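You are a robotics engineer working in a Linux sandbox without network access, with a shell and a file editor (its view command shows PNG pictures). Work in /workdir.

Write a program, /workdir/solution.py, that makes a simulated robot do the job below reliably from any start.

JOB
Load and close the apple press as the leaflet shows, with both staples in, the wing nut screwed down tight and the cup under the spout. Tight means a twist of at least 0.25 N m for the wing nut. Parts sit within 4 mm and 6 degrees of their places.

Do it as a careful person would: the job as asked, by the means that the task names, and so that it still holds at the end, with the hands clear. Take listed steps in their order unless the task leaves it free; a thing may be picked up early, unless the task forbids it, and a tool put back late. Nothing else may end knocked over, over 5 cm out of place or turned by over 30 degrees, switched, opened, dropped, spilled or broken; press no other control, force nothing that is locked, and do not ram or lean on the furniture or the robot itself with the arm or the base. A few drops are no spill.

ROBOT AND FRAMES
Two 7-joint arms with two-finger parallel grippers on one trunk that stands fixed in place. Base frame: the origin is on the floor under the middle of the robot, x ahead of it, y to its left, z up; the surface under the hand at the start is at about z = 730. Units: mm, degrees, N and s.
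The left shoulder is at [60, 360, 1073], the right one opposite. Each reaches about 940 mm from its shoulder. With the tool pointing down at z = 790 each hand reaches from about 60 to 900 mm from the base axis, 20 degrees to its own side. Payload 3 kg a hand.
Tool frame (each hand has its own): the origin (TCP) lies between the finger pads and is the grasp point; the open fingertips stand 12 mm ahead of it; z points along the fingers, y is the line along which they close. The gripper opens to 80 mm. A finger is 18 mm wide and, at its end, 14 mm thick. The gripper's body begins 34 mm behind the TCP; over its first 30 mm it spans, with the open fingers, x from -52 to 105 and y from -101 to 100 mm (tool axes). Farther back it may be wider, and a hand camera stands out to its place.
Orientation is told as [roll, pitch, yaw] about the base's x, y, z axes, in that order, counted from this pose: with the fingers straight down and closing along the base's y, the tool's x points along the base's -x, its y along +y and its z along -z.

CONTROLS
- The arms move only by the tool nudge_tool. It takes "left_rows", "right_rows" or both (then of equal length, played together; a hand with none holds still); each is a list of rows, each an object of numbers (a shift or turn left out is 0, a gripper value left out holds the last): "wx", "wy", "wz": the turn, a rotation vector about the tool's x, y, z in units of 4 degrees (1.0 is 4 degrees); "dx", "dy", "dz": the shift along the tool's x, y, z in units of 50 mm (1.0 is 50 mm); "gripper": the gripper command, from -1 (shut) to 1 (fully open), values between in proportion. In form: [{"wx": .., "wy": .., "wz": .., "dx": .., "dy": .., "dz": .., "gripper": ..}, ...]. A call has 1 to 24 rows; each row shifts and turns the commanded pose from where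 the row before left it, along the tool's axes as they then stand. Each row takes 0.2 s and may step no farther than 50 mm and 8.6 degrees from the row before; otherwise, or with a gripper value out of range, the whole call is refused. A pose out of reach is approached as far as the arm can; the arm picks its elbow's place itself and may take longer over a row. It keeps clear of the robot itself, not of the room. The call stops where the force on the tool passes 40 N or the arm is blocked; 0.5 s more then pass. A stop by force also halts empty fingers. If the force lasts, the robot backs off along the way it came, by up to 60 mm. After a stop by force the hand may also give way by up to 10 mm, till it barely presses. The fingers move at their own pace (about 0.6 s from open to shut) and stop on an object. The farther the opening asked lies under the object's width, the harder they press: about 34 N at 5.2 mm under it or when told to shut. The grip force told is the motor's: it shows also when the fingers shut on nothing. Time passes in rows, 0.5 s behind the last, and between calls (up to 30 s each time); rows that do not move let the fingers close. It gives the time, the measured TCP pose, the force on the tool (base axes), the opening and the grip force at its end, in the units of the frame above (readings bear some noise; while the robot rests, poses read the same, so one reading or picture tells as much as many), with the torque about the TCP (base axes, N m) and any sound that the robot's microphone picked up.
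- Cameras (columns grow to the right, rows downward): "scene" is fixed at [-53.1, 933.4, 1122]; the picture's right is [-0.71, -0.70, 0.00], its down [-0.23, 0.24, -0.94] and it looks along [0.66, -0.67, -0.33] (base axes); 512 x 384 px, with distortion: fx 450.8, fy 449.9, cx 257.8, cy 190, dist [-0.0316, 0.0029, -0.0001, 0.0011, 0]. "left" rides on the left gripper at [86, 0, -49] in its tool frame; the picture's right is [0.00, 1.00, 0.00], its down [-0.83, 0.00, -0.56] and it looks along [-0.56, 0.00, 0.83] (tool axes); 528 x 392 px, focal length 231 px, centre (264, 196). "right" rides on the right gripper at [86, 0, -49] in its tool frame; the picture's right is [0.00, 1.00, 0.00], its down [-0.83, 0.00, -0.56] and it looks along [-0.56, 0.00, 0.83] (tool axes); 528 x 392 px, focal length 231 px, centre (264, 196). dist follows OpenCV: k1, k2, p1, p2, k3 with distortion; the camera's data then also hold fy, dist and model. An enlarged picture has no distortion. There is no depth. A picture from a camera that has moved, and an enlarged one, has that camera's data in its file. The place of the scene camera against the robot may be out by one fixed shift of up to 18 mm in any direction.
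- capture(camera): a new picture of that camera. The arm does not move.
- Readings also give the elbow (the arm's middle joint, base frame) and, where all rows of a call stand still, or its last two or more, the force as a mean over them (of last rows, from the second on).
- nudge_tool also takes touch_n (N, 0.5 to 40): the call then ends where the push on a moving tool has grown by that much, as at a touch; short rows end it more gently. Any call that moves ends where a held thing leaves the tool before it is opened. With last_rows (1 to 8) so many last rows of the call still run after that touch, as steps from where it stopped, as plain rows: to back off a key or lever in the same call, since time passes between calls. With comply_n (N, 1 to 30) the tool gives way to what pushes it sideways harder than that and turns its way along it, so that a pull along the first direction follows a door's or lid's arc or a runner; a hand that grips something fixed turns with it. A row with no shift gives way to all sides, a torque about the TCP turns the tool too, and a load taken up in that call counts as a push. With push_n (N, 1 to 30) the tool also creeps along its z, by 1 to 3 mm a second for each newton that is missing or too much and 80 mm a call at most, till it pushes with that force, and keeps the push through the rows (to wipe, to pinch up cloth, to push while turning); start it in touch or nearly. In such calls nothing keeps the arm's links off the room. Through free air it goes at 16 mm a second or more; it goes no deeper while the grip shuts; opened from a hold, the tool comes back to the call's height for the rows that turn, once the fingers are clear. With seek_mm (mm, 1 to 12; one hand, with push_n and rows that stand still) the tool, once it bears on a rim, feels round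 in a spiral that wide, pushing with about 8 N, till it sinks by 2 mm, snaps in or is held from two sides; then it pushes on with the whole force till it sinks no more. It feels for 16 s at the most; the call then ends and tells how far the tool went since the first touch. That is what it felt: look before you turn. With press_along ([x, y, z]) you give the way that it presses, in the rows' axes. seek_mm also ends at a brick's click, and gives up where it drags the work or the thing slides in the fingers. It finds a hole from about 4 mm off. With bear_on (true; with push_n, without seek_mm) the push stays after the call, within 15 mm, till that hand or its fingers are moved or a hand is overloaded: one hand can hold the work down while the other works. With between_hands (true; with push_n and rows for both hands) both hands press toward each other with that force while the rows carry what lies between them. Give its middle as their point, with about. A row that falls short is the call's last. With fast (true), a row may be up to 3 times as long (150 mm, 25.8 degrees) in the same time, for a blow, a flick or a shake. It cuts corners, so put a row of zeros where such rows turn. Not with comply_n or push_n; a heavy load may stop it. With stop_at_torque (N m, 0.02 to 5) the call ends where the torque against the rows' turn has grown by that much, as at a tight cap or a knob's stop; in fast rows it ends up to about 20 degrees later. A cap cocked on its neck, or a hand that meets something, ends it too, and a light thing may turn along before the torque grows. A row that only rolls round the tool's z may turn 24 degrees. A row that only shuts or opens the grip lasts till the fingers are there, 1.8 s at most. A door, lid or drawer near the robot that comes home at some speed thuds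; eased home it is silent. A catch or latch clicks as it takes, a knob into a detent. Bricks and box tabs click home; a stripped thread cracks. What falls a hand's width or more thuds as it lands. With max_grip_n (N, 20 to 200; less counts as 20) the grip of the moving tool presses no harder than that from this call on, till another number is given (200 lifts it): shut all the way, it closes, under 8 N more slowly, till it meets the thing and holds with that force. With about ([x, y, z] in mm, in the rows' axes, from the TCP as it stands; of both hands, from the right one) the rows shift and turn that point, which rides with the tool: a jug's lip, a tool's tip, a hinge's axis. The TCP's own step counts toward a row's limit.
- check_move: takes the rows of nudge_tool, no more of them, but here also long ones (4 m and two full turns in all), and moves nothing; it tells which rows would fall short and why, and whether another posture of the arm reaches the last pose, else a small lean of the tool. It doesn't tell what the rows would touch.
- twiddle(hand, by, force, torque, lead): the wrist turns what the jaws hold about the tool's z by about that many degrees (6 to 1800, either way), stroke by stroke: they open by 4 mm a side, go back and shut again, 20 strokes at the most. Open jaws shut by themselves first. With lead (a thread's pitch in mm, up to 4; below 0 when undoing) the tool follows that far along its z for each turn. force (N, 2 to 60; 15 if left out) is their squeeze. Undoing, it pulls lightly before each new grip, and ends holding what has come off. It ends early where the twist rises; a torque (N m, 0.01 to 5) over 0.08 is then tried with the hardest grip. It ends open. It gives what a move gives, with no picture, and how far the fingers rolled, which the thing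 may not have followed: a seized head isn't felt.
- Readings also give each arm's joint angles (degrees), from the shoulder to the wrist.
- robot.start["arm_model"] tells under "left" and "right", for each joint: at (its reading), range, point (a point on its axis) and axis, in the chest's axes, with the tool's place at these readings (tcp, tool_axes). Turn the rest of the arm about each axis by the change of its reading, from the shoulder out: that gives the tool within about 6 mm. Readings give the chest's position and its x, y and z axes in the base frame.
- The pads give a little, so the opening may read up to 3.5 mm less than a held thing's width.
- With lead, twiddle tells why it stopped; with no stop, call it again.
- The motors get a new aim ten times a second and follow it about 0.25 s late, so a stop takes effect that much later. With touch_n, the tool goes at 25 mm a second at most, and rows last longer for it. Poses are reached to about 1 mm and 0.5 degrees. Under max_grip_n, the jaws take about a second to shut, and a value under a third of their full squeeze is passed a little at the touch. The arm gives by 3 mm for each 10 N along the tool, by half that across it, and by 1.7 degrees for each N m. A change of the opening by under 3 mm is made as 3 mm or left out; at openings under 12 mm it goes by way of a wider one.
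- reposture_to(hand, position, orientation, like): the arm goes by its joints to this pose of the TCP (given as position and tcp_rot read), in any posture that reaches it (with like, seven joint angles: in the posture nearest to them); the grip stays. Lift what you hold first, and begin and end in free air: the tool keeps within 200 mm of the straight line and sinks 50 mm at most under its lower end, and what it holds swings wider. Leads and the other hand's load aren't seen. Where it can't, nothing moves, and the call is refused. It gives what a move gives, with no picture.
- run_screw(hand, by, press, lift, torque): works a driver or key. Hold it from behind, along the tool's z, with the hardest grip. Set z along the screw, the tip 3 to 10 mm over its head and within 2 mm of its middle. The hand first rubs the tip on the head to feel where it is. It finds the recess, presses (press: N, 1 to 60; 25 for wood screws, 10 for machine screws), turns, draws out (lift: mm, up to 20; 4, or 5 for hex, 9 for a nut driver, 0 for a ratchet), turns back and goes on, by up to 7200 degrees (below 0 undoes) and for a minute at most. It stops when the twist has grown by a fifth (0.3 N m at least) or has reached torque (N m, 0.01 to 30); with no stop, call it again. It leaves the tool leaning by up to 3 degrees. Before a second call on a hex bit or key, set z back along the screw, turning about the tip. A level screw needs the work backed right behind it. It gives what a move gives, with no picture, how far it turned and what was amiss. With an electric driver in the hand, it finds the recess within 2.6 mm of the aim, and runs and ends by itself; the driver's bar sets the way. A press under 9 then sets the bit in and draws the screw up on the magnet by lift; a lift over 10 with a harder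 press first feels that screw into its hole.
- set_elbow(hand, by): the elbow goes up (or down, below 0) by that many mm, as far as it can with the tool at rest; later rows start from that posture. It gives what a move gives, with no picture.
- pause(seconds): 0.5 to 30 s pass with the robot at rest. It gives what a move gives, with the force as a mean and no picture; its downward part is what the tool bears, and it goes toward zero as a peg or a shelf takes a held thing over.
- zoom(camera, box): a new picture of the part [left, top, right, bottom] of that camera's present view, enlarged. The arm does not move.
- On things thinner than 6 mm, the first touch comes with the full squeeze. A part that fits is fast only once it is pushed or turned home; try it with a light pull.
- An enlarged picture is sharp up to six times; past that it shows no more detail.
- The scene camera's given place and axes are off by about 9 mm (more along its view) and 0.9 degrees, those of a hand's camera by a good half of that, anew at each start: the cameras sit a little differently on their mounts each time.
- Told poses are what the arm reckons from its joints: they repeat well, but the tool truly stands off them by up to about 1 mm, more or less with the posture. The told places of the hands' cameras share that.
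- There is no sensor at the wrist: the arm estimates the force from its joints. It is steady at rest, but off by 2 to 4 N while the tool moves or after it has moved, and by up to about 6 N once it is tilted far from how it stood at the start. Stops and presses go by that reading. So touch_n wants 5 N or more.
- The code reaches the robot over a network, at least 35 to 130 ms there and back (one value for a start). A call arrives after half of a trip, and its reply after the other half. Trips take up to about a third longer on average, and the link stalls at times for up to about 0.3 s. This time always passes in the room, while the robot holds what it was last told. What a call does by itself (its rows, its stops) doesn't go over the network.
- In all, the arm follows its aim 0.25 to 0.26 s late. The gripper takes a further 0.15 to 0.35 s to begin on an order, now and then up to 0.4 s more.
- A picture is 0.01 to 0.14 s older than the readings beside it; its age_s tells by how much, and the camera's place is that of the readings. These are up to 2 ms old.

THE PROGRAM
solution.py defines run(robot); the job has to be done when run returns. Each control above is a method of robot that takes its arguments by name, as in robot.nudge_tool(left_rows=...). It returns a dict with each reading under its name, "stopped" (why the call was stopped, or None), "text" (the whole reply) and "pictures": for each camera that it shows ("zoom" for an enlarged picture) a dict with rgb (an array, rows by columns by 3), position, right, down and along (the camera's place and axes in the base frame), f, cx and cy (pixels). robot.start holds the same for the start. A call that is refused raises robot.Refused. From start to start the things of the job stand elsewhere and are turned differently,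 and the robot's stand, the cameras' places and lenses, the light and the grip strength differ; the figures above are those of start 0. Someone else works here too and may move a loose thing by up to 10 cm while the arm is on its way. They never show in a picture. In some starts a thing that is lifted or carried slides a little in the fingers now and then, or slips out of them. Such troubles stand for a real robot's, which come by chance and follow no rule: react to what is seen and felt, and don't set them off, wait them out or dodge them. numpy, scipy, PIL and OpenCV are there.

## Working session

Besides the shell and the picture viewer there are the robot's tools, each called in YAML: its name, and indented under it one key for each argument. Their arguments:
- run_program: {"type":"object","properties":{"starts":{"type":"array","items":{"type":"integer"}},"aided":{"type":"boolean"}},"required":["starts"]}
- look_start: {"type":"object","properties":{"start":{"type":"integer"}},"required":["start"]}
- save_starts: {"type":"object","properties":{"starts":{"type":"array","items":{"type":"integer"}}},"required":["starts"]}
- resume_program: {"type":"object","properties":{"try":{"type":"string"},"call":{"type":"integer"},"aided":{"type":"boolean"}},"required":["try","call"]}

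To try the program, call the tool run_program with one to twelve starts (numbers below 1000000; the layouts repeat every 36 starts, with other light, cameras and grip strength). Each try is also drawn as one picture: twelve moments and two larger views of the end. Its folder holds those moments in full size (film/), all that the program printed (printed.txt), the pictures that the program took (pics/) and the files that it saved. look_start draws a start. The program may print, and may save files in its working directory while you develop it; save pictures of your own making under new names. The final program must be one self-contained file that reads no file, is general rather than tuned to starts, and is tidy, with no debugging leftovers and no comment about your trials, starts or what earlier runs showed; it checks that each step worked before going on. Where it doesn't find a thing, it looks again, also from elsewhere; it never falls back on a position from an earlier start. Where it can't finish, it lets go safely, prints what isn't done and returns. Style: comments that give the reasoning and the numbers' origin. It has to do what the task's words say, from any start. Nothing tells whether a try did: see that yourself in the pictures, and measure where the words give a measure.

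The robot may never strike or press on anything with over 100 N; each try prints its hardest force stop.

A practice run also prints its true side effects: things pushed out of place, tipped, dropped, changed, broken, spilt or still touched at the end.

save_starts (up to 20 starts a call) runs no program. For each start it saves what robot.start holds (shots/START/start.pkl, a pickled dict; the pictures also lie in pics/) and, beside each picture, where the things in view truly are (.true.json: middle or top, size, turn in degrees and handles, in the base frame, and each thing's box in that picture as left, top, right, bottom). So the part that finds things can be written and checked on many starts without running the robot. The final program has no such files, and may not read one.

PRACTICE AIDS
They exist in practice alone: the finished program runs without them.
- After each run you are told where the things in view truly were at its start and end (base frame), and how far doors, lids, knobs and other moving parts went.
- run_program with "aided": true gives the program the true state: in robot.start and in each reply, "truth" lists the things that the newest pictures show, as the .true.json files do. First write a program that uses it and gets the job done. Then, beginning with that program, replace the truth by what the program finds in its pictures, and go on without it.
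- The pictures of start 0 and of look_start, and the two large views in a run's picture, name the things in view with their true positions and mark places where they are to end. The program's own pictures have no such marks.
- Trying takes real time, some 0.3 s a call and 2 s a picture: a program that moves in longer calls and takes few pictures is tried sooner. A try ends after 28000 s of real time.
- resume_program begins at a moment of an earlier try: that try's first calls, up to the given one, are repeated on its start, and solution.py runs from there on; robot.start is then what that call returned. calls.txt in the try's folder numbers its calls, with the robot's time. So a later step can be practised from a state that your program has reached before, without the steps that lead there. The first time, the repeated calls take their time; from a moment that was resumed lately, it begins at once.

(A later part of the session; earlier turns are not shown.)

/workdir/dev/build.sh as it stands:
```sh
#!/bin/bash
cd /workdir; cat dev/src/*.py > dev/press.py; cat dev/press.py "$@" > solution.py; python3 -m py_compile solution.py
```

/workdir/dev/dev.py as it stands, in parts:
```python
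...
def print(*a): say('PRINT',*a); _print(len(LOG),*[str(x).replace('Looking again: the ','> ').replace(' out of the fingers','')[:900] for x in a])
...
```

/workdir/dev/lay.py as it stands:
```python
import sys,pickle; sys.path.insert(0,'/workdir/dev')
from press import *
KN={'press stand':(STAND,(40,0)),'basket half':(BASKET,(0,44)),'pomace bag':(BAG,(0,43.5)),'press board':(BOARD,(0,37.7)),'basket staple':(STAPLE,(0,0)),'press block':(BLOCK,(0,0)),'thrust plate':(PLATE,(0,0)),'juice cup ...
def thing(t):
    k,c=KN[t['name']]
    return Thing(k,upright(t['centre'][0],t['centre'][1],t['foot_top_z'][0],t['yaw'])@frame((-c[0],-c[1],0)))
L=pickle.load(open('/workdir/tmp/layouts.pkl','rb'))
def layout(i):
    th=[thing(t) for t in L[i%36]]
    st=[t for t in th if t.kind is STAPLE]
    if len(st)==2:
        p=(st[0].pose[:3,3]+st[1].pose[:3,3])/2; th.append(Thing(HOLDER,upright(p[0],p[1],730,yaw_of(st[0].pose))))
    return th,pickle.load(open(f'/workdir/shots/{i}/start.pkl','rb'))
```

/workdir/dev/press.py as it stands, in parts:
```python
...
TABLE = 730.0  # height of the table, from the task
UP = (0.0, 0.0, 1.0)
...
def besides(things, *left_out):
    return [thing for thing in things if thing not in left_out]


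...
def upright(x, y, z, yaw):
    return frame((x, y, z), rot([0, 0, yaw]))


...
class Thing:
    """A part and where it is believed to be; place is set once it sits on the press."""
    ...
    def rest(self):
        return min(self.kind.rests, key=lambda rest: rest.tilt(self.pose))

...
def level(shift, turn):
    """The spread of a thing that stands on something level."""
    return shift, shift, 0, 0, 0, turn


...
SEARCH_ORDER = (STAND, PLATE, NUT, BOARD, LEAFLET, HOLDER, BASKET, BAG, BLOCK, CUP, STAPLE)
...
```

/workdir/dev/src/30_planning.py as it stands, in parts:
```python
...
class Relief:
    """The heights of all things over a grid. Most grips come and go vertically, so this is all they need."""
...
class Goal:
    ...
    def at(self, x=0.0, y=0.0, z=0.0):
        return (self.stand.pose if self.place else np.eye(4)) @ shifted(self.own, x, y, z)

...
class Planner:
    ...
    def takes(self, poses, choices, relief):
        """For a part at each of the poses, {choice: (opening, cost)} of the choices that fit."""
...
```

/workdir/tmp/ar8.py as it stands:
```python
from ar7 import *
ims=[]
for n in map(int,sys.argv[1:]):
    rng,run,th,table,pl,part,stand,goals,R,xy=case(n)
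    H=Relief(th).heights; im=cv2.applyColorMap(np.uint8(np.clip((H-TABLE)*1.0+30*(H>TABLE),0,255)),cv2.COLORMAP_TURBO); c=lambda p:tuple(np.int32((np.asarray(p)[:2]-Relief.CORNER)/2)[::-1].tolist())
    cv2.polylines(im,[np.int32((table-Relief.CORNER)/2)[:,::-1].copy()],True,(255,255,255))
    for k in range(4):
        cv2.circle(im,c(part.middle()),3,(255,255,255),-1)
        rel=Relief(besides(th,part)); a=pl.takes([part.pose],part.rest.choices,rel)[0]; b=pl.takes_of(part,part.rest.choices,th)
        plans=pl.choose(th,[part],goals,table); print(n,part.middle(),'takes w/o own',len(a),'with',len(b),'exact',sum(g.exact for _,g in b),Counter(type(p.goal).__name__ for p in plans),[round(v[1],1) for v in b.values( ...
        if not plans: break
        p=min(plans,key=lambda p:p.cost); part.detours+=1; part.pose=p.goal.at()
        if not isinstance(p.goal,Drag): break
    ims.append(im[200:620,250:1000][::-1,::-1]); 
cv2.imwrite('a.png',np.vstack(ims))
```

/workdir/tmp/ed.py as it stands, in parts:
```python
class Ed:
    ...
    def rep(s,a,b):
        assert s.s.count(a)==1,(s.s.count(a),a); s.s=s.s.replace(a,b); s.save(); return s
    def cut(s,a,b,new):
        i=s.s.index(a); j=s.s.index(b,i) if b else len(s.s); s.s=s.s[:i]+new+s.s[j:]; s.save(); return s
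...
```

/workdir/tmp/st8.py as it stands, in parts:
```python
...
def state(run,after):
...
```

```bash
cd /workdir && cat dev/src/40_hands.py && sed -n 1,60p dev/src/10_geometry.py
```

```text
# ---------------------------------------------------------------- moving the hands

class Link:
    """The robot, with the latest of each reading."""

    def __init__(self, robot):
        self.robot, self.readings = robot, dict(robot.start)

    def call(self, tool, **arguments):
        try:
            reply = getattr(self.robot, tool)(**arguments)
        except self.robot.Refused as refusal:
            raise Refusal(f"{tool} was refused: {refusal}") from None
        self.readings.update(reply)
        return reply


def rows_along(start, way, step, turn):
    """Rows from start through the frames of the way, at most step mm and turn degrees each."""
    rows = []
    for goal in way:
        distance, angle = apart(start, goal)
        count = int(np.ceil(max(distance / step, angle / turn, 1e-6)))
        poses = [between(start, goal, k / count) for k in range(count + 1)]
        for before, after in zip(poses, poses[1:]):
            change = inv(before) @ after
            values = map(float, [*change[:3, 3] / 50, *rotvec(change[:3, :3]) / 4])
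            rows.append(dict(zip(("dx", "dy", "dz", "wx", "wy", "wz"), values)))
        start = goal
    return rows


class Hand:
    TOUCH = 7.0  # clear of the 2 to 4 N by which the force of a moving arm is off

    def __init__(self, link, name):
        self.link, self.name = link, name
        self.arm, self.camera = Arm(link.readings, name), Camera()
        self.thing, self.grip, self.held = None, None, None  # what it holds, how, and that thing's frame in the tool's
        self.aims = []  # that thing at each free spot that the hand has made for with it
        self.way_out = np.array(UP)  # for the empty fingers, from where they stand

    def reading(self, key):
        return np.array(self.link.readings[f"{self.name}_{key}"], float)

    @property
    def pose(self):
        axes = Rotation.from_euler("xyz", self.reading("tcp_rot"), degrees=True).as_matrix() @ DOWN
        return frame(self.reading("position"), axes)

    @property
    def joints(self):
        return self.reading("joint angles")

    @property
    def width(self):
        return float(self.reading("grip_width"))

    def load(self):
        return load_of(self.thing.kind, self.held, self.width) if self.thing else finger_points(80)

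    def tool_for(self, pose):
        """The tool's frame that puts the held thing at this pose."""
        return pose @ inv(self.held)

    def look(self):
        picture = self.link.call("capture", camera=self.name)["pictures"][self.name]
        self.check_hold()
        return View(picture, self.camera, self.pose, self.width)

    def play(self, rows, **options):
        """Plays any number of rows and tells why they stopped, if they did."""
        for first in range(0, len(rows), 24):
            reply = self.link.call("nudge_tool", **{f"{self.name}_rows": rows[first:first + 24]}, **options)
            stopped = reply["stopped"]
            self.check_hold("left the tool" in (stopped or ""))
            if stopped:
                return stopped
        return None

    def check_hold(self, slipped=False):
        if self.thing:
            self.thing.pose = self.pose @ self.held
            if slipped or self.width < 2:  # the thinnest thing that is held, a staple's tab, is 4 mm
                thing, self.thing = self.thing, None
                raise Lost(thing, "slipped out of the fingers")

    def move(self, *way, step=40.0, turn=8.0, **options):
        """Moves through the frames of the way, in rows within the task's 50 mm and 8.6 degrees."""
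        stopped = self.play(rows_along(self.pose, way, step, turn), **options)
        distance, angle = apart(self.pose, way[-1])
        if stopped or distance > 8 or angle > 3:
            raise Trouble(f"the {self.name} hand ended {distance:.0f} mm short ({stopped or 'out of reach'})")

    def feel(self, goal, step=5.0, touch=TOUCH):
        """Moves gently towards the goal and tells whether something was touched on the way."""
        return bool(self.play(rows_along(self.pose, [goal], step, 2.0), touch_n=touch))

    def settle(self, goal):
        """The joints stick by up to 1 mm; a few more steps take that out."""
        for _ in range(3):
            distance, angle = apart(self.pose, goal)
            if distance < 0.45 and angle < 0.35:
                return
            self.move(goal, step=10.0, turn=3.0)

    def reaches(self, way):
        reply = self.link.call("check_move", **{f"{self.name}_rows": rows_along(self.pose, way, 1000.0, 90.0)})
        return "every row is in reach" in reply["text"]

    def reposture(self, goal, joints):
        angles = Rotation.from_matrix(goal[:3, :3] @ DOWN).as_euler("xyz", degrees=True)
        self.link.call("reposture_to", hand=self.name, position=goal[:3, 3].tolist(),
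                       orientation=angles.tolist(), like=joints.tolist())
        self.check_hold()

    def raise_elbow(self):
        self.link.call("set_elbow", hand=self.name, by=150)
        self.check_hold()

    def jaws(self, opening):
        self.play([{"gripper": float(np.clip(opening / 40 - 1, -1, 1))}])

    def roll(self, angle, step, **options):
        count = int(np.ceil(abs(angle) / step))
        return self.play([{"wz": float(angle / count / 4)}] * count, **options)

    def come_to(self, thing, grip):
        """Feels the last of the way to a grip. Beside a flat part the fingertips may just touch the table."""
        tool = thing.pose @ grip.tool
        if not self.feel(tool):
            self.settle(tool)
        elif apart(self.pose, tool)[0] > 2.5:
            raise Trouble(f"the {self.name} hand touched something on its way to the {thing.kind.name}", thing)

    def grasp(self, thing, grip):
        self.jaws(0)
        slack = 4 if grip.exact else 9  # the pads give by up to 3.5 mm; a skewed part may also turn
        if not grip.width - slack < self.width < grip.span + slack:
            raise Trouble(f"the jaws shut to {self.width:.0f} mm on the {thing.kind.name}, not {grip.width:.0f}", thing)
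        self.thing, self.grip, self.held, self.aims = thing, grip, inv(self.pose) @ thing.pose, []
        self.way_out = np.array(UP)

    def draw(self, goal):
        """Slides what lies under the shut fingers along; the pads have more friction than the table."""
        rows = [{}] * 5 + rows_along(self.pose, [at_height(goal, self.pose[2, 3])], 5.0, 2.0)
        self.play(rows, push_n=8, press_along=(-self.pose[2, :3]).tolist())
        self.move(shifted(self.pose, z=HOVER), step=15.0)

    def turn_over(self, flip):
        """Scoops up the plate's rim as the jaws shut, rolls it over and lets it down on its other face."""
        # The lower the finger goes, the deeper it gets under the rim; so it feels for the table and backs off it.
        self.feel(shifted(self.pose, z=-4), step=1.2)
        start = shifted(self.pose, z=1.7)
        under, *over, down = flip.way(start)
        self.move(start, under, step=2.0)
        self.jaws(0)
        if self.width > 3:  # the disc is 6 mm thick
            self.move(*over, step=6.0, turn=4.0)
            self.feel(shifted(down, z=-10), step=2.0)
        for opening in (20, 50, 80):  # the rim comes down with the lower finger
            self.jaws(opening)
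        self.move(shifted(self.pose, z=HOVER), step=15.0)

    def lower(self, pose, fall=0.0):
        """Lowers the held part by feel to about this pose and tells whether it got down there.

        The last 6 mm go slowly, since a stop takes effect 0.25 s late. Heights are known to about
        2 mm, and a part that rests on an edge or a rim stays higher than that.
        """
        tool = self.tool_for(pose)
        if not (self.pose[2, 3] > tool[2, 3] + fall + 7 and self.feel(shifted(tool, z=fall + 6), step=4.0)):
            self.feel(shifted(tool, z=-10), step=1.2)
        return self.pose[2, 3] - tool[2, 3] < fall + 2.8

    def let_go(self, by):
        self.thing = None
        self.jaws(self.width + by)
"""Loads and closes the apple press with two arms, guided by the hand cameras.

The order is the leaflet's: bags, basket halves, staples, boards, two layers of blocks,
thrust plate, wing nut, cup.

The parts are found in a survey of the table and measured by fitting solid models to
the edges in the pictures. A planner picks hand and grip for each part; the screw
stands high above most places, so the hand mostly has to lean. A part that no grip
takes straight to its place is put down on a free spot first, or drawn to one.

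Each part is looked at before the grip, in the hand, and in its place. Whatever does not
agree with the plan raises a Trouble; the hands then let go and look again from several
sides. A part that has tipped over is righted by passing it from hand to hand, and one
that was pushed out of its place is put on anew, after what lies on it has been taken off.

Units: mm, degrees, N. A frame or pose is a 4 x 4 matrix, in the base frame unless told otherwise.
"""
import itertools
from collections import Counter
from contextlib import suppress
from dataclasses import dataclass, replace
from functools import cache, cached_property

import cv2
import numpy as np
from numpy.linalg import inv, norm
from scipy.ndimage import maximum_filter1d
from scipy.spatial import ConvexHull, cKDTree
from scipy.spatial.transform import Rotation

HANDS = ("left", "right")
TABLE = 730.0  # height of the table, from the task
UP = (0.0, 0.0, 1.0)


class Trouble(Exception):
    """A step did not work. The text tells what was seen or felt; thing is what to take another look at."""

    def __init__(self, text, thing=None):
        super().__init__(text)
        self.thing = thing


class Refusal(Trouble):
    """The robot has refused a call, and nothing has moved."""


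class Lost(Trouble):
    """A thing has to be looked for anew."""

    def __init__(self, thing, how):
        super().__init__(f"the {thing.kind.name} {how}", thing)


class Unseen(Lost):
    def __init__(self, thing):
        super().__init__(thing, "does not show where it was")


def besides(things, *left_out):
```

```bash
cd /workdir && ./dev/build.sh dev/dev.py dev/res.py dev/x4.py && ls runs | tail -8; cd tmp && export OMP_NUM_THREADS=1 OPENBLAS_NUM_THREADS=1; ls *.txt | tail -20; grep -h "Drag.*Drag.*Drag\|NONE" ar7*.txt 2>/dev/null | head
```

```text
057_start341
057_start342
057_start343
057_start344
057_start345
057_start346
057_start347
058_start300
after1.txt
after2.txt
before1.txt
before2.txt
ea1.txt
ea2.txt
f1a.txt
f1b.txt
g0.txt
g1.txt
mem.txt
o0.txt
o1.txt
o2.txt
pa.txt
pb.txt
t1a.txt
t1b.txt
```

resume_program:
  try: "056_start314"
  call: 166
  aided: true

```text
start 314: the program ran to its end; ended at 562 s after 147 calls; force stops 0; side effects: none; picture: runs/059_start314/film.png
truly, at the start (base frame, mm): press stand middle [589.0, 287.0, 854.0], turned -88.0 degrees; basket half middle [405.0, 585.0, 774.0], turned -154.0 degrees; pomace bag middle [795.0, 444.0, 767.0], turned 72.0 degrees; press board middle [641.0, 24.0, 744.0], turned -100.0 degrees; basket staple middle [514.0, 744.0, 764.0], turned -118.0 degrees; press block middle [491.0, 37.0, 741.0], turned -67.0 degrees; press block middle [426.0, -35.0, 741.0], turned -101.0 degrees; basket half middle [599.0, 575.0, 774.0], turned -94.0 degrees; pomace bag middle [836.0, 628.0, 767.0], turned 167.0 degrees; press board middle [746.0, -19.0, 744.0], turned -88.0 degrees; basket staple middle [460.0, 773.0, 764.0], turned -118.0 degrees; press block middle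 [319.0, 257.0, 741.0], turned -177.0 degrees; press block middle [509.0, -227.0, 741.0], turned 4.0 degrees; thrust plate middle [377.0, -127.0, 740.0], turned -74.0 degrees; juice cup middle [703.0, 791.0, 752.0], turned -170.0 degrees; wing nut middle [700.0, -213.0, 745.0], turned 117.0 degrees
truly, at the end (base frame, mm): press stand middle [589.0, 287.0, 854.0], turned -88.0 degrees; basket half middle [543.0, 326.0, 850.0], turned 93.0 degrees; pomace bag middle [544.0, 325.0, 847.0], turned 92.0 degrees; press board middle [641.0, 24.0, 744.0], turned -100.0 degrees; basket staple middle [514.0, 744.0, 764.0], turned -118.0 degrees; press block middle [491.0, 37.0, 741.0], turned -67.0 degrees; press block middle [426.0, -35.0, 741.0], turned -101.0 degrees; basket half middle [632.0, 326.0, 850.0], turned -89.0 degrees; pomace bag middle [632.0, 328.0, 847.0], turned -88.0 degrees; press board middle [746.0, -19.0, 744.0], turned -88.0 degrees; basket staple middle [460.0, 773.0, 764.0], turned -118.0 degrees; press block middle [319.0, 257.0, 741.0], turned -177.0 degrees; press block middle [509.0, -227.0, 741.0], turned 4.0 degrees; thrust plate middle [377.0, -127.0, 740.0], turned -74.0 degrees; juice cup middle [703.0, 791.0, 752.0], turned -170.0 degrees; wing nut middle [700.0, -213.0, 745.0], turned 117.0 degrees
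83 repo ok [310.0, 217.0, 1088.0] [67.0, 2.0, 1.0, 124.0, -44.0, 26.0, -143.0] [55.0, 2.0, 12.0, 124.0, -45.0, 27.0, -142.0]
101 repo ok [455.0, 202.0, 1088.0] [-6.0, 6.0, 3.0, 123.0, 52.0, 111.0, -119.0] [-3.0, 6.0, -0.0, 122.0, 52.0, 111.0, -120.0]
141 next staple
```

```bash
cd /workdir && cut -c1-170 runs/059_start314/dev.txt | head -60; ls -t tmp/*.txt /tmp/*.txt 2>/dev/null | head -4; grep -h "NONE\|Drag[0-9]* Drag[0-9]* Drag" $(ls -t tmp/*.txt | head -2)
```

```text
3 look around basket half [538.0, 471.0, 923.0]
17      loc stand 0.77 1701 by [0.5, -0.1, 0.0] 0.1 err [0.3, -0.9, -0.3] 0.2 tilt 0.0/0
17      misfit bag 0.22
17      misfit bag 0.17
17    find basket half 53 s [(np.float64(0.86), 2, [421.0, 559.0, 770.0], 'err [0.3, -0.3, 0.4] -0.2 tilt 90.0/90')]
17 missing []
17 == basket half rest 0 left lean 45 roll 0.0 skew 0 cost 3.5 place [599.0, 575.0, 774.0] grip [42.0, 67.0, 88.0] t 328.3
24      loc basket half 0.84 296 by [0.2, 0.4, -0.0] 0.2 err [0.9, 0.3, -0.1] -0.4 tilt 0.0/0
24      loc basket half 0.61 407 by [0.3, 0.7, -0.0] 0.1 err [0.5, 0.4, 0.4] -0.4 tilt 90.0/90
24      loc basket half 0.61 410 by [-0.3, 0.0, -0.5] 0.2 err [0.2, 0.4, -0.1] -0.4 tilt 90.2/90
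24      loc stand 0.8 388 by [0.3, 0.2, 0.0] 0.1 err [0.6, -0.7, -0.3] 0.4 tilt 0.0/0
27      loc basket half 0.86 217 by [0.1, 0.2, -0.0] 0.0 err [1.0, 0.5, -0.1] -0.4 tilt 0.0/0
28      grasp left w 9.5 of 9 off 0.3 F [0.1, -1.1, -0.2]
30      held basket half 0.79 182 by [-1.4, -0.8, -0.3] 1.4 err [0.5, 0.5, -0.1] -1.1 tilt 0.5/1
38      held basket half 0.81 186 by [-0.6, -0.2, -0.4] 0.5 err [0.8, -0.0, 0.4] -0.3 tilt 0.4/1
38      loc stand 0.79 333 by [0.1, 0.2, 0.0] 0.2 err [0.7, -0.5, -0.3] 0.2 tilt 0.0/0
40      held basket half 0.83 175 by [-0.4, 0.2, 0.1] 0.2 err [0.3, 0.4, -0.2] -0.5 tilt 0.4/0
40      loc stand 0.81 409 by [-0.6, 0.3, 0.0] 0.0 err [0.1, -0.2, -0.3] 0.2 tilt 0.0/0
45      lower True [0.0, -0.2, 5.3] w 9.5 F [-1.6, -0.7, 1.7]
51      loc stand 0.78 921 by [0.2, -0.3, 0.0] 0.0 err [0.3, -0.5, -0.3] 0.2 tilt 0.0/0
51      loc basket half 0.86 453 by [1.2, -2.7, 0.0] 1.3 err [0.7, -0.2, -0.1] -0.1 tilt 0.0/0
51      loc basket half 0.86 449 by [0.2, -0.1, 0.1] 0.4 err [1.0, -0.3, 0.0] -0.2 tilt 0.4/0
51      misfit basket half 0.98
51      loc basket half 0.85 454 by [0.0, -0.0, 0.0] 0.0 err [0.7, -0.2, -0.1] -0.1 tilt 0.0/0
51      loc basket half 0.86 450 by [0.2, -0.1, 0.1] 0.4 err [1.0, -0.3, 0.0] -0.2 tilt 0.4/0
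51      misfit basket half 0.99
51      misfit bag 0.32
51      misfit bag 0.39
51 == basket half rest 2 left lean 35 roll 0.0 skew 0 cost 12.4 TABLE [422.0, 559.0, 770.0] grip [74.0, 28.0, 88.0] t 402.0
58      loc basket half 0.68 170 by [-0.6, 0.0, 0.0] 0.1 err [-0.1, 0.4, 0.4] -0.2 tilt 90.0/90
58      loc basket half 0.69 168 by [0.0, -0.1, 0.1] 0.2 err [-0.1, 0.3, 0.5] -0.2 tilt 90.2/90
58      loc stand None 0 by [0.0, 0.0, 0.0] 0.0 err [0.3, -0.5, -0.3] 0.2 tilt 0.0/0
61      loc basket half 0.56 170 by [-0.1, -0.3, 0.0] 0.1 err [-0.2, 0.2, 0.4] -0.3 tilt 90.0/90
62      grasp left w 10.4 of 9 off 0.4 F [-1.4, -0.6, -0.9]
64      held basket half 0.53 165 by [-0.3, 0.5, -0.5] 0.6 err [0.1, 0.2, -0.3] 0.1 tilt 89.4/89
68      held basket half 0.55 165 by [0.6, 0.0, -0.5] 0.5 err [0.5, -0.0, -1.0] 0.1 tilt 89.9/90
73      lower True [1.1, 0.3, -0.3] w 10.1 F [0.0, -1.0, 1.0]
78      loc basket half 0.57 411 by [1.6, 0.6, -0.0] 0.3 err [0.6, -0.4, 0.4] 0.3 tilt 90.0/90
78      loc basket half 0.57 412 by [0.0, 0.1, -0.4] 0.3 err [0.6, -0.3, -0.0] 0.6 tilt 90.0/90
78 == basket half rest 2 right lean 35 roll 0.0 skew 0 cost 7.6 MEET z452 lean 52 place [334.0, 473.0, 770.0] grip [-74.0, 28.0, 1.0] t 441.1
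83       reposture right 
83 PRINT repo ok [310.0, 217.0, 1088.0] [67.0, 2.0, 1.0, 124.0, -44.0, 26.0, -143.0] [55.0, 2.0, 12.0, 124.0, -45.0, 27.0, -142.0]
87      loc basket half 0.55 172 by [-1.0, -1.7, -0.0] 0.0 err [-0.4, -2.1, 0.4] 0.3 tilt 90.0/90
87      loc basket half 0.56 173 by [-0.2, -0.3, 0.4] 0.4 err [-0.6, -2.4, 0.8] 0.6 tilt 90.3/90
87      loc stand 0.82 133 by [1.3, -1.4, 0.0] 0.1 err [1.6, -1.9, -0.3] 0.4 tilt 0.0/0
92      loc basket half 0.46 174 by [-0.2, -0.3, -0.0] 0.1 err [-0.6, -2.4, 0.4] 0.4 tilt 90.0/90
93      grasp right w 10.4 of 9 off 0.4 F [-1.3, -1.7, -0.3]
95      held basket half 0.46 169 by [-0.9, -0.5, -0.8] 0.6 err [-0.9, -1.7, -1.2] -0.3 tilt 90.5/91
99      held basket half 0.44 167 by [-0.1, -0.2, -1.7] 0.8 err [-1.7, -1.8, 0.6] -111.1 tilt 125.4/125
101       reposture left 
101 PRINT repo ok [455.0, 202.0, 1088.0] [-6.0, 6.0, 3.0, 123.0, 52.0, 111.0, -119.0] [-3.0, 6.0, -0.0, 122.0, 52.0, 111.0, -120.0]
105      held basket half 0.51 163 by [0.5, -0.1, -0.4] 0.2 err [-0.9, -1.9, 0.4] -112.3 tilt 124.8/124
107      loc basket half 0.7 398 by [0.6, 0.8, 0.3] 0.9 err [-0.1, -1.2, -0.0] -110.5 tilt 124.4/124
109      loc basket half 0.8 314 by [0.8, 0.6, 0.3] 1.2 err [-0.1, -1.3, 1.0] -110.4 tilt 124.2/124
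114      grasp left w 9.5 of 9 off 0.5 F [1.6, -2.3, 0.7]
122      held basket half 0.76 267 by [-0.8, 0.3, -0.6] 1.3 err [-0.2, -1.2, 0.5] -115.0 tilt 124.4/125
128      held basket half 0.81 263 by [-0.6, 0.2, -0.2] 0.5 err [-0.3, -0.7, -0.8] 0.2 tilt 0.4/1
128      loc stand 0.8 294 by [-1.6, 1.6, 0.0] 0.1 err [0.0, -0.3, -0.3] 0.3 tilt 0.0/0
130      held basket half 0.76 232 by [0.2, 0.4, 0.0] 0.1 err [-0.3, 0.5, -0.6] 0.1 tilt 0.2/0
130      loc stand 0.82 392 by [0.2, 0.3, 0.0] 0.1 err [0.2, -0.1, -0.3] 0.2 tilt 0.0/0
tmp/o1.txt
tmp/o2.txt
tmp/t1b.txt
tmp/t1a.txt
113 cup 1 303 [833. 111.] 198 : NONE 4s
185 bag 1 303 [771. 256.] 204 : Drag12 Drag14 Drag17 Drag19 Drag22 Drag25 17s
209 bag 2 317 [809.  43.] 194 : Drag12 Drag13 Drag15 Meet6 14s
303 basket half 1 310 [809. 167.] 227 : NONE 8s
353 staple 2 312 [929. 787.] 615 : NONE 9s
```

View /workdir/runs/059_start314/film.png

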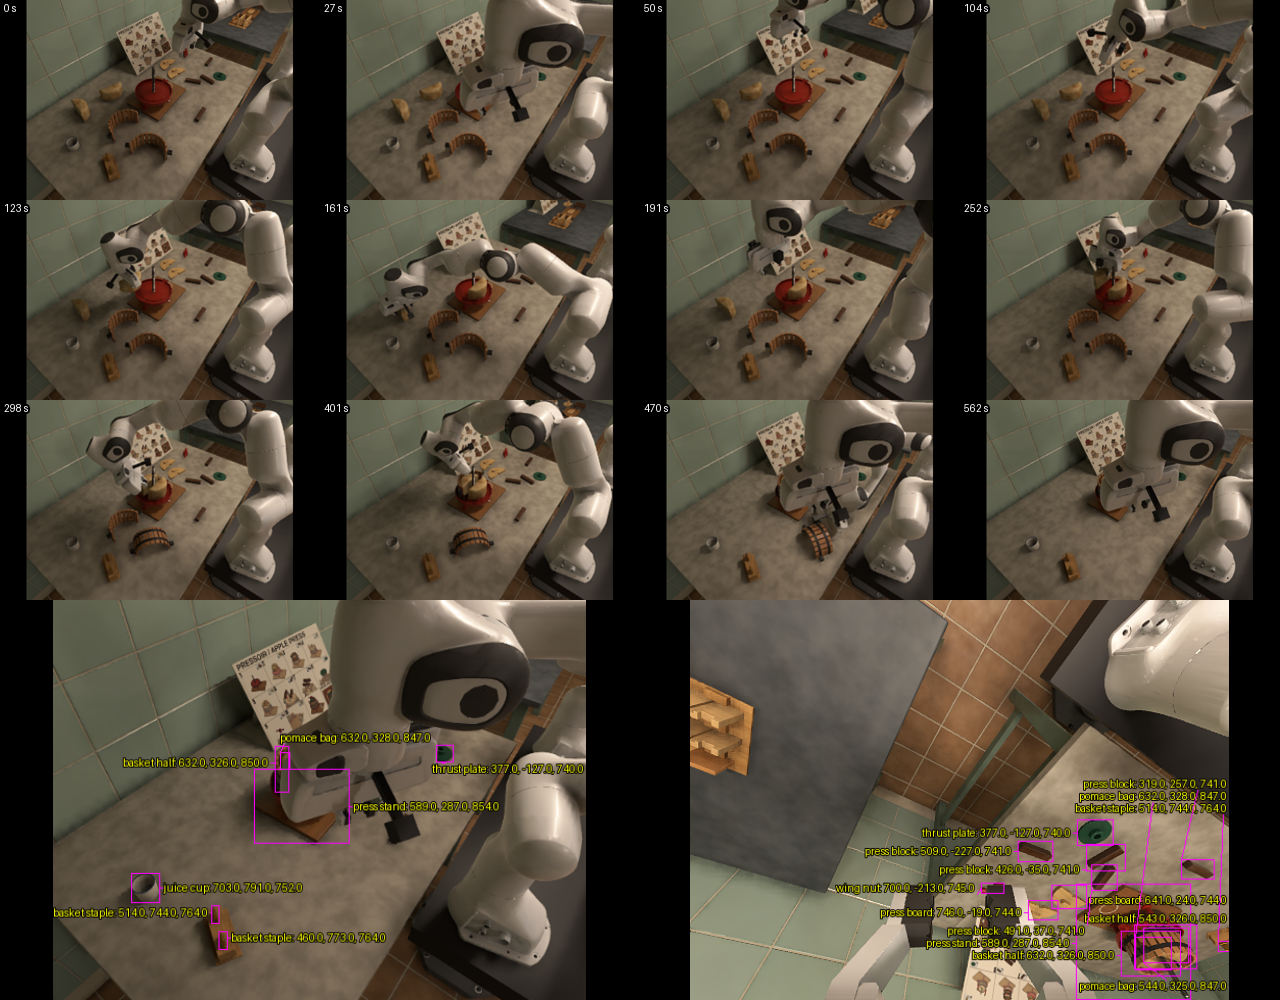

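```bash
cd /workdir/tmp && export OMP_NUM_THREADS=1 OPENBLAS_NUM_THREADS=1; cat st8.py | head -30; python3 ar8.py 185 209
```

```text
import sys,pickle,time; sys.path.insert(0,'/workdir/dev')
from press import *
np.set_printoptions(precision=1,suppress=True)
KINDS={k.name:k for k in SEARCH_ORDER}
def state(run,after):
    LOG,NOTES,model,MARKS=pickle.load(open(f'/workdir/runs/{run}/log.pkl','rb'))
    note=[n for n in NOTES if n[0]>after][0]; th=[]
    for name,pose,placed in note[6]:
        t=Thing(KINDS[name],pose); t.place=placed or None; th.append(t)
    rd={}
    for _,_,d in LOG[:5]: rd.update(d)
    rd['arm_model']=model
    return th,MARKS[-1][4],Planner({h:Arm(rd,h) for h in HANDS})
185 [771.2 256.4 758.9] takes w/o own 4 with 0 exact 0 Counter({'Drag': 79}) []
185 [784.5 229.5 758.9] takes w/o own 7 with 0 exact 0 Counter({'Drag': 81}) []
185 [771.2 256.4 758.9] takes w/o own 4 with 0 exact 0 Counter({'Drag': 79}) []
185 [784.5 229.5 758.9] takes w/o own 7 with 0 exact 0 Counter({'Drag': 81}) []
209 [809.3  42.8 758.9] takes w/o own 8 with 0 exact 0 Counter({'Drag': 68}) []
209 [798.2  14.9 758.9] takes w/o own 20 with 0 exact 0 Counter({'Drag': 86}) []
209 [802.6 -14.7 758.9] takes w/o own 30 with 2 exact 2 Counter({'Drag': 119, 'Goal': 48, 'Meeting': 15}) [np.float64(13.3), np.float64(13.4)]
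209 [791.5 -42.6 758.9] takes w/o own 48 with 8 exact 8 Counter({'Meeting': 45}) [np.float64(7.0), np.float64(6.3), np.float64(2.3), np.float64(2.4), np.float64(4.0), np.float64(2.7)]
```

```bash
cd /workdir/tmp && export OMP_NUM_THREADS=1 OPENBLAS_NUM_THREADS=1; python3 - <<'E'
from ed import Ed
e=Ed('30')
e.cut('''        if part.askew or any(grip.way != UP for _, grip in choices):''','''    @staticmethod
    def opening(''','''        if part.askew or any(grip.way != UP for _, grip in choices):  # its own relief would bar a slanting way in
            choices, things = self.fitting(part.kind, part.rest, choices), besides(things, part)
        return self.takes([part.pose], choices, Relief(things))[0]

    def fitting(self, kind, rest, choices):
        """Those of the choices that the part itself leaves room for, if it lies level."""
        part = Thing(kind, rest.at(0, 0, TABLE + 200, 0))
        own = Relief([part])
        return [(hand, grip) for hand, grip in choices if grip.way != UP or self.opening(part.pose, grip, own)]

''')
E
sed -n 396,420p ../dev/src/30_planning.py; cat ed.py; cat p1.py
```

```text
        return found

    def takes_of(self, part, choices, things):
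        """Like takes, for a part where it lies."""
        if part.askew or any(grip.way != UP for _, grip in choices):  # its own relief would bar a slanting way in
            choices, things = self.fitting(part.kind, part.rest, choices), besides(things, part)
        return self.takes([part.pose], choices, Relief(things))[0]

    def fitting(self, kind, rest, choices):
        """Those of the choices that the part itself leaves room for, if it lies level."""
        part = Thing(kind, rest.at(0, 0, TABLE + 200, 0))
        own = Relief([part])
        return [(hand, grip) for hand, grip in choices if grip.way != UP or self.opening(part.pose, grip, own)]

    @staticmethod
    def opening(pose, grip, relief):
        """The widest opening with which the grip fits, and its cost; None if it does not fit."""
        steps = 1 if grip.way_out(pose)[2] > 0.9999 else 4  # a slanting way in is tried step by step
        for extra in OPENINGS:
            opening = min(80.0, grip.span + extra) if grip.width else 0.0
            cost = max(relief.crowding(grip.before(pose, HOVER * k / 3), opening) for k in range(steps))
            if np.isfinite(cost):
                return opening, grip.cost + cost + (OPENINGS[0] - extra) / 20
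        return None

class Ed:
    def __init__(s,n):
        import glob; s.p=glob.glob(f'/workdir/dev/src/{n}*.py')[0] if n[0].isdigit() else n; s.s=open(s.p).read()
    def rep(s,a,b):
        assert s.s.count(a)==1,(s.s.count(a),a); s.s=s.s.replace(a,b); s.save(); return s
    def cut(s,a,b,new):
        i=s.s.index(a); j=s.s.index(b,i) if b else len(s.s); s.s=s.s[:i]+new+s.s[j:]; s.save(); return s
    def save(s): open(s.p,'w').write(s.s)
import sys,time; sys.path.insert(0,'/workdir/dev')
from lay import *
def world(i):
    th,start=layout(i)
    m=np.array([t.middle()[1] for t in th]); c=round((m.min()+m.max())/100)*50
    table=np.array([[190,c-660],[1030,c-660],[1030,c+660],[190,c+660.]])
    for y in (c-300,c-250,c-350,c-200,c+300):
        lf=Thing(LEAFLET,upright(910,y,730,-89))
        if not any(LEAFLET.shape.holds(apply(inv(lf.pose)@t.pose,t.kind.points),8).any() for t in th): th.append(lf); break
    return th,start,table
def advance(pl,th,cand,todo,stand,table,out):
    kind=todo[0].kind
    goals=[Goal(p,pc,stand) for pc in todo for p in pc.poses()]
    plans=pl.choose(th,cand,goals,table)
    if plans:
        p=min(plans,key=lambda p:p.cost); t,g=p.thing,p.goal
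        s=f"{kind.name[:3]}:{p.hand[0]}{p.grip.lean}{'' if p.grip.exact else '~'}/{p.cost:.0f}"
        if isinstance(g,Meeting):
            s+=f"@{g.at()[2,3]-730:.0f}>{g.hand[0]}{g.grip.lean}"; t.pose=g.at()
            g=g.onward or pl.free_spot(g.hand,g.grip,t,Relief(besides(th,t)),table)
        out.append(s+('' if g.place else '>D' if isinstance(g,Drag) else '>T'))
        if kind is STAPLE and not g.place and t.rest is STAPLE.upright: g=Goal(STAPLE.rests[1].at(*g.at()[:2,3],730,yaw_of(g.at())))
    else:
        t=cand[0];g=goals[0]; rel=Relief(th)
        takes=pl.takes([t.pose],t.rest.choices,rel)[0]; gives=pl.gives(goals,kind.upright.choices,rel)
        mt=min([c for o,c in takes.values()],default=99); mg=min([c for v in gives.values() for _,c in v],default=99)
        out.append(f"{kind.name[:4].upper()}[take {mt:.1f} give {mg:.1f}]")
    t.pose=shifted(g.at(),z=-12*(kind is NUT and g.place is not None));t.place=g.place
    if g.place: todo.remove(g.place)
    else: t.detours+=1
    return t
if __name__=='__main__':
  for i in map(int,sys.argv[1:]):
    t0=time.time()
    th,start,table=world(i); pl=Planner({h:Arm(start,h) for h in HANDS}); stand=[t for t in th if t.kind is STAND][0]
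    out=[]
    for step in leaflet_steps():
        todo=list(step)
        while todo:
            cand=[t for t in th if t.kind is todo[0].kind and t.place is None]
            if not cand: break
            advance(pl,th,cand,todo,stand,table,out)
    print(i,len(th),round(time.time()-t0),' '.join(out),flush=True)
```

```bash
cd /workdir/tmp && export OMP_NUM_THREADS=1 OPENBLAS_NUM_THREADS=1; python3 - <<'E'
from ed import Ed
e=Ed('30')
e.rep('''        costs = []
        for pose, takes in zip(poses, self.takes(poses, thing.rest.choices, relief)):''','''        costs, choices = [], self.fitting(thing.kind, thing.rest, thing.rest.choices)
        for pose, takes in zip(poses, self.takes(poses, choices, relief)):''')
E
cd .. && ./dev/build.sh dev/dev.py && cd tmp && python3 ar8.py 185 209 && python3 - <<'E'
from st8 import *
th,table,pl=state('056_start314',100)
for k in SEARCH_ORDER:
    for i,r in enumerate(k.rests):
        if r.choices:
            a=pl.fitting(k,r,r.choices)
            alone=Thing(k,upright(0,0,TABLE+200,0)); own=Relief([alone])
            b=[c for c in r.choices if c[1].exact and pl.opening(alone.pose,c[1],own)] if i==0 else []
            print(k.name,i,len(r.choices),len(a),sum(c[1].exact for c in a),len(b), set(b)==set(c for c in a if c[1].exact) if i==0 else '')
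E
```

```text
185 [771.2 256.4 758.9] takes w/o own 4 with 0 exact 0 Counter() []
209 [809.3  42.8 758.9] takes w/o own 8 with 0 exact 0 Counter({'Drag': 2}) []
209 [864.7 182.2 758.9] takes w/o own 13 with 3 exact 3 Counter({'Goal': 34, 'Meeting': 19}) [np.float64(4.2), np.float64(4.2), np.float64(5.0)]
thrust plate 0 96 96 96 96 True
thrust plate 1 48 48 0 0 
wing nut 0 200 200 40 40 True
wing nut 1 448 242 46 0 
wing nut 2 336 232 40 0 
board 0 96 92 92 92 True
board 1 224 56 28 0 
board 2 224 164 24 0 
board 3 224 200 24 0 
basket half 0 360 304 304 326 False
basket half 1 224 206 32 0 
basket half 2 16 16 16 0 
basket half 3 72 62 62 0 
bag 0 2084 1186 56 56 True
bag 1 224 20 20 0 
bag 2 224 24 24 0 
block 0 528 496 144 144 True
block 1 224 192 24 0 
cup 0 480 480 480 480 True
cup 1 112 64 12 0 
cup 2 336 336 48 0 
staple 0 92 92 76 76 True
staple 1 336 336 48 0 
staple 2 224 218 30 0 
```

```bash
cd /workdir && rm -rf dev/src_v12 && cp -r dev/src dev/src_v12 && ./dev/build.sh && cp solution.py dev/solution_v12.py && awk 'length>120' dev/press.py; python3 -m pyflakes solution.py 2>&1 | head; cd tmp; export OMP_NUM_THREADS=1 OPENBLAS_NUM_THREADS=1; (python3 p1.py $(seq 0 17) > pa.txt 2>&1 &) ; python3 p1.py $(seq 18 35) > pb.txt 2>&1; sleep 20; cat pa.txt pb.txt | grep -c .; grep -h "\[\|>D\|>T" pa.txt pb.txt | cut -c1-230
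```

```text
python3.13: No module named pyflakes
36
0 18 25 bag:l25/1 bag:l25/2 bas:l52/4 bas:l-25/6>T bas:l45/5 sta:l0/0 sta:l20/1 boa:l0/1 boa:r0/2 blo:l24/1 blo:l24/2 blo:l24/1 blo:l24/1 thr:r0/0 win:r0/0 cup:l-21/3
1 18 25 bag:l15/2 bag:l0~/8>T bag:l25/2 bas:l52/4 bas:l45/5 sta:l0/0 sta:l0/1 boa:l0/1 boa:l0/1 blo:l24/2 blo:l35/2 blo:l24/2 blo:l24/2 thr:l0/0 win:r0/4>T win:l0/0 cup:l-21/2
2 18 29 bag:l-25/1 bag:l-15/2 bas:l45/4 bas:l52/5 sta:l0/0 sta:l0/1 boa:l0/1 boa:r0/4>T boa:l0/1 blo:l24/1 blo:l24/2 blo:l24/2 blo:r24/2 thr:r-20/1 win:r0/3>T win:l0/0 cup:r-28/1
3 18 26 bag:l25/2 bag:l25/2 bas:l45/3 bas:l52/4 sta:l0/0 sta:l20/2 boa:l0/1 boa:r0/1 blo:l24/2 blo:r24/2 blo:l24/2 blo:r24/2 thr:r0/0 win:r0/1 cup:l0/5>T cup:r-21/2
5 18 24 bag:l15/2 bag:l35/3 bas:l52/3 bas:l45/5 sta:l0/0 sta:l20/1 boa:l0/1 boa:l0/1 blo:l24/1 blo:l24/2 blo:l24/1 blo:l24/2 thr:l-20/0 win:r0/3>T win:l0/0 cup:l-10/3
7 18 27 bag:l-15/2 bag:l35/3 bas:l52/4 bas:r0/4>T bas:l45/4 sta:l0/0 sta:l20/1 boa:l0/1 boa:r0/2 blo:l24/2 blo:l24/2 blo:l24/2 blo:l24/2 thr:r0/0 win:r0/1 cup:l-28/3
9 18 28 bag:l25/2 bag:l15/2 bas:l52/4 bas:l52/5 sta:l0/0 sta:l20/1 boa:l0/1 boa:l-20/4>T boa:l0/1 blo:l24/1 blo:l35/2 blo:l24/1 blo:l24/2 thr:l-20/1 win:r0/4>T win:l0/0 cup:l-21/3
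10 17 27 bag:l-15/2 bag:l-30~/7>T bag:l-15/2 bas:l52/3 bas:l45/4 sta:l0/1 sta:l0/1 boa:l0/1 boa:r20/4>T boa:l0/1 blo:l24/1 blo:l24/2 blo:l24/3 blo:l24/1 thr:r0/1 win:r0/1 cup:l-28/1
12 18 24 bag:l15/2 bag:l15/2 bas:l52/4 bas:l45/6 sta:l0/0 sta:l20/1 boa:l0/0 boa:l0/1 blo:l24/1 blo:l24/2 blo:l24/2 blo:l35/3 thr:r0/0 win:r25~/5>T win:l0/0 cup:l-28/2
13 17 32 bag:l15/3 bag:l0~/6>T bag:l25/2 bas:l52/3 bas:l45/6 sta:l0/1 sta:l0/1 boa:l0/1 boa:r20/4>T boa:l20/2 blo:l24/2 blo:l35/2 blo:r24/2 blo:l0/3 thr:r-20/0 win:r0/3>T win:l0/0 cup:l0/4>T cup:r-21/1
14 18 24 bag:l-15/2 bag:l-15/6 bas:l45/3 bas:l45/4 sta:l0/0 sta:l20/1 boa:l0/1 boa:l0/2 blo:l24/2 blo:l24/2 blo:l24/1 blo:r35/3 thr:l-20/1 win:r0/4>T win:l0/0 cup:l-21/3
15 17 26 bag:l15/1 bag:l0~/6>T bag:l25/2 bas:l52/4 bas:l45/6 sta:l0/0 sta:l0/1 boa:r20/1 boa:r35/3 blo:l24/2 blo:r24/2 blo:l24/2 blo:r24/2 thr:r0/0 win:r0/0 cup:r-21/2
16 17 27 bag:l25/2 bag:l-15/2 bas:l45/3 bas:l45/4 sta:l0/0 sta:l20/1 boa:l0/1 boa:l20/4>T boa:r0/1 blo:l24/2 blo:l24/2 blo:l24/1 blo:l24/2 thr:r0/0 win:r0/0 cup:l-28/1
17 18 26 bag:l25/2 bag:l-30~/6>T bag:l25/2 bas:l45/3 bas:l52/4 sta:l0/0 sta:l0/1 boa:l0/1 boa:r0/1 blo:r24/2 blo:r24/2 blo:r24/1 blo:l24/2 thr:l-20/0 win:r0/0 cup:l-10/5
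18 18 27 bag:l15/2 bag:l0~/4>T bag:r-25/2 bas:l52/4 bas:l52/4 sta:l0/0 sta:l20/1 boa:l0/0 boa:l0/1 blo:l24/2 blo:l24/2 blo:l24/2 blo:l45/3 thr:l0/0 win:r0/4>T win:l0/0 cup:l58/3
19 18 30 bag:l-15/1 bag:l35/2 bas:l45/5 bas:l-25/7>T bas:l52/5 sta:l0/0 sta:l0/1 boa:l0/1 boa:r0/3>T boa:l20/1 blo:l24/2 blo:l35/2 blo:r24/2 blo:l0/3 thr:r-20/1 win:r0/4>T win:l0/0 cup:l-28/3
21 18 27 bag:l15/2 bag:l15/2 bas:l52/3 bas:l45/4 sta:l0/1 sta:l20/1 boa:l0/1 boa:l-20/4>T boa:l0/1 blo:l35/2 blo:l24/2 blo:r24/2 blo:l35/2 thr:r0/0 win:l0/0 cup:l-15/5>T cup:r-15/2
22 18 28 bag:l25/2 bag:l45~/9>T bag:l25/2 bas:l52/3 bas:l-25/6>T bas:l45/3 sta:l0/0 sta:l20/2 boa:r0/1 boa:r0/2 blo:r24/2 blo:l24/2 blo:r24/2 blo:r35/2 thr:r0/1 win:r0/1 cup:l-21/2
23 18 30 bag:l25/2 bag:l15/4 bas:r52/5 bas:l0/4>T bas:l52/4 sta:l0/0 sta:l0/1 boa:l0/1 boa:r0/3>T boa:l20/1 blo:l45/2 blo:l24/2 blo:r24/2 blo:l24/2 thr:r-20/1 win:r0/4>T win:l0/0 cup:l-21/2
24 17 31 bag:l-15/1 bag:l30~/10>T bag:l15/2 bas:l45/4 bas:l45/6 sta:l0/0 sta:l20/2 boa:l0/1 boa:r-20/4>T boa:l35/1 blo:l24/2 blo:l24/2 blo:l24/2 blo:l24/2 thr:l0/0 win:r0/4>T win:l0/0 cup:l-21/4
25 18 26 bag:l15/2 bag:l0~/6>T bag:l25/2 bas:l45/4 bas:l52/6 sta:l0/0 sta:l20/1 boa:l0/1 boa:r0/2 blo:l24/2 blo:l24/2 blo:l24/1 blo:r0~/7>T blo:l24/1 thr:r-20/1 win:r0/3>T win:l0/0 cup:l-21/2
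26 18 21 bag:l-15/2 bag:l-15/4 bas:l52/3 bas:l45/5 sta:l0/0 sta:l20/1 boa:l0/1 boa:l0/2 blo:l24/1 blo:l24/2 blo:l45/2 blo:l0/2 thr:l0/0 win:r0/3>T win:l0/0 cup:l-21/3
28 17 22 bag:l15/2 bag:l25/2 bas:l45/3 bas:l45/6 sta:l0/0 sta:l0/4 boa:l0/0 boa:l35/5 blo:l24/2 blo:l24/2 blo:l24/2 blo:l45/3 thr:r20/1 win:r0/3>T win:l0/0 cup:l-21/3
29 17 24 bag:l15/3 bag:l30~/10>T bag:l-25/2 bas:l45/4 bas:l45/5 sta:l0/0 sta:l20/2 boa:r0/2 boa:r45/2 blo:l24/2 blo:r24/2 blo:l24/2 blo:l24/2 thr:r0/0 win:r0/0 cup:r-28/1
30 18 25 bag:l25/2 bag:l-25/2 bas:l52/4 bas:l0/4>T bas:l52/4 sta:l0/0 sta:l20/2 boa:r0/1 boa:l20/2 blo:l35/2 blo:l24/2 blo:r24/1 blo:r0~/7>T blo:l24/2 thr:r0/0 win:r0/0 cup:l-28/1
31 18 25 bag:l15/2 bag:l15/2 bas:l52/4 bas:l52/4 sta:l0/0 sta:l-15/5 boa:l0/1 boa:r0/4>T boa:l35/1 blo:l24/1 blo:l24/2 blo:l24/1 blo:r24/2 thr:l0/0 win:r0/0 cup:l-28/2
33 17 73 bag:l-30~/8>T bag:r-25/2 bag:l-40/13>D bag:l-15/3 bas:l52/4 bas:l45/6 sta:l0/0 sta:l20/1 boa:l0/0 boa:r20/4>T boa:l0/1 blo:l24/1 blo:l24/2 blo:l0/2 blo:l24/3 thr:r-20/1 win:r0/3>T win:l0/0 cup:l-21/2
34 18 28 bag:l25/2 bag:l-30~/6>T bag:l25/2 bas:l52/4 bas:l52/4 sta:l0/0 sta:l20/1 boa:l0/1 boa:l35/4 blo:l24/1 blo:l24/2 blo:l24/1 blo:l24/1 thr:r-20/1 win:r0/3>T win:l0/0 cup:l-10/2
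35 18 23 bag:l15/3 bag:l30~/8>T bag:l25/2 bas:l52/4 bas:l45/5 sta:l0/0 sta:l20/1 boa:l0/1 boa:r0/2 blo:l24/1 blo:l24/2 blo:r35/2 blo:r35/3 thr:r-20/1 win:r0/3 cup:r-28/1
```

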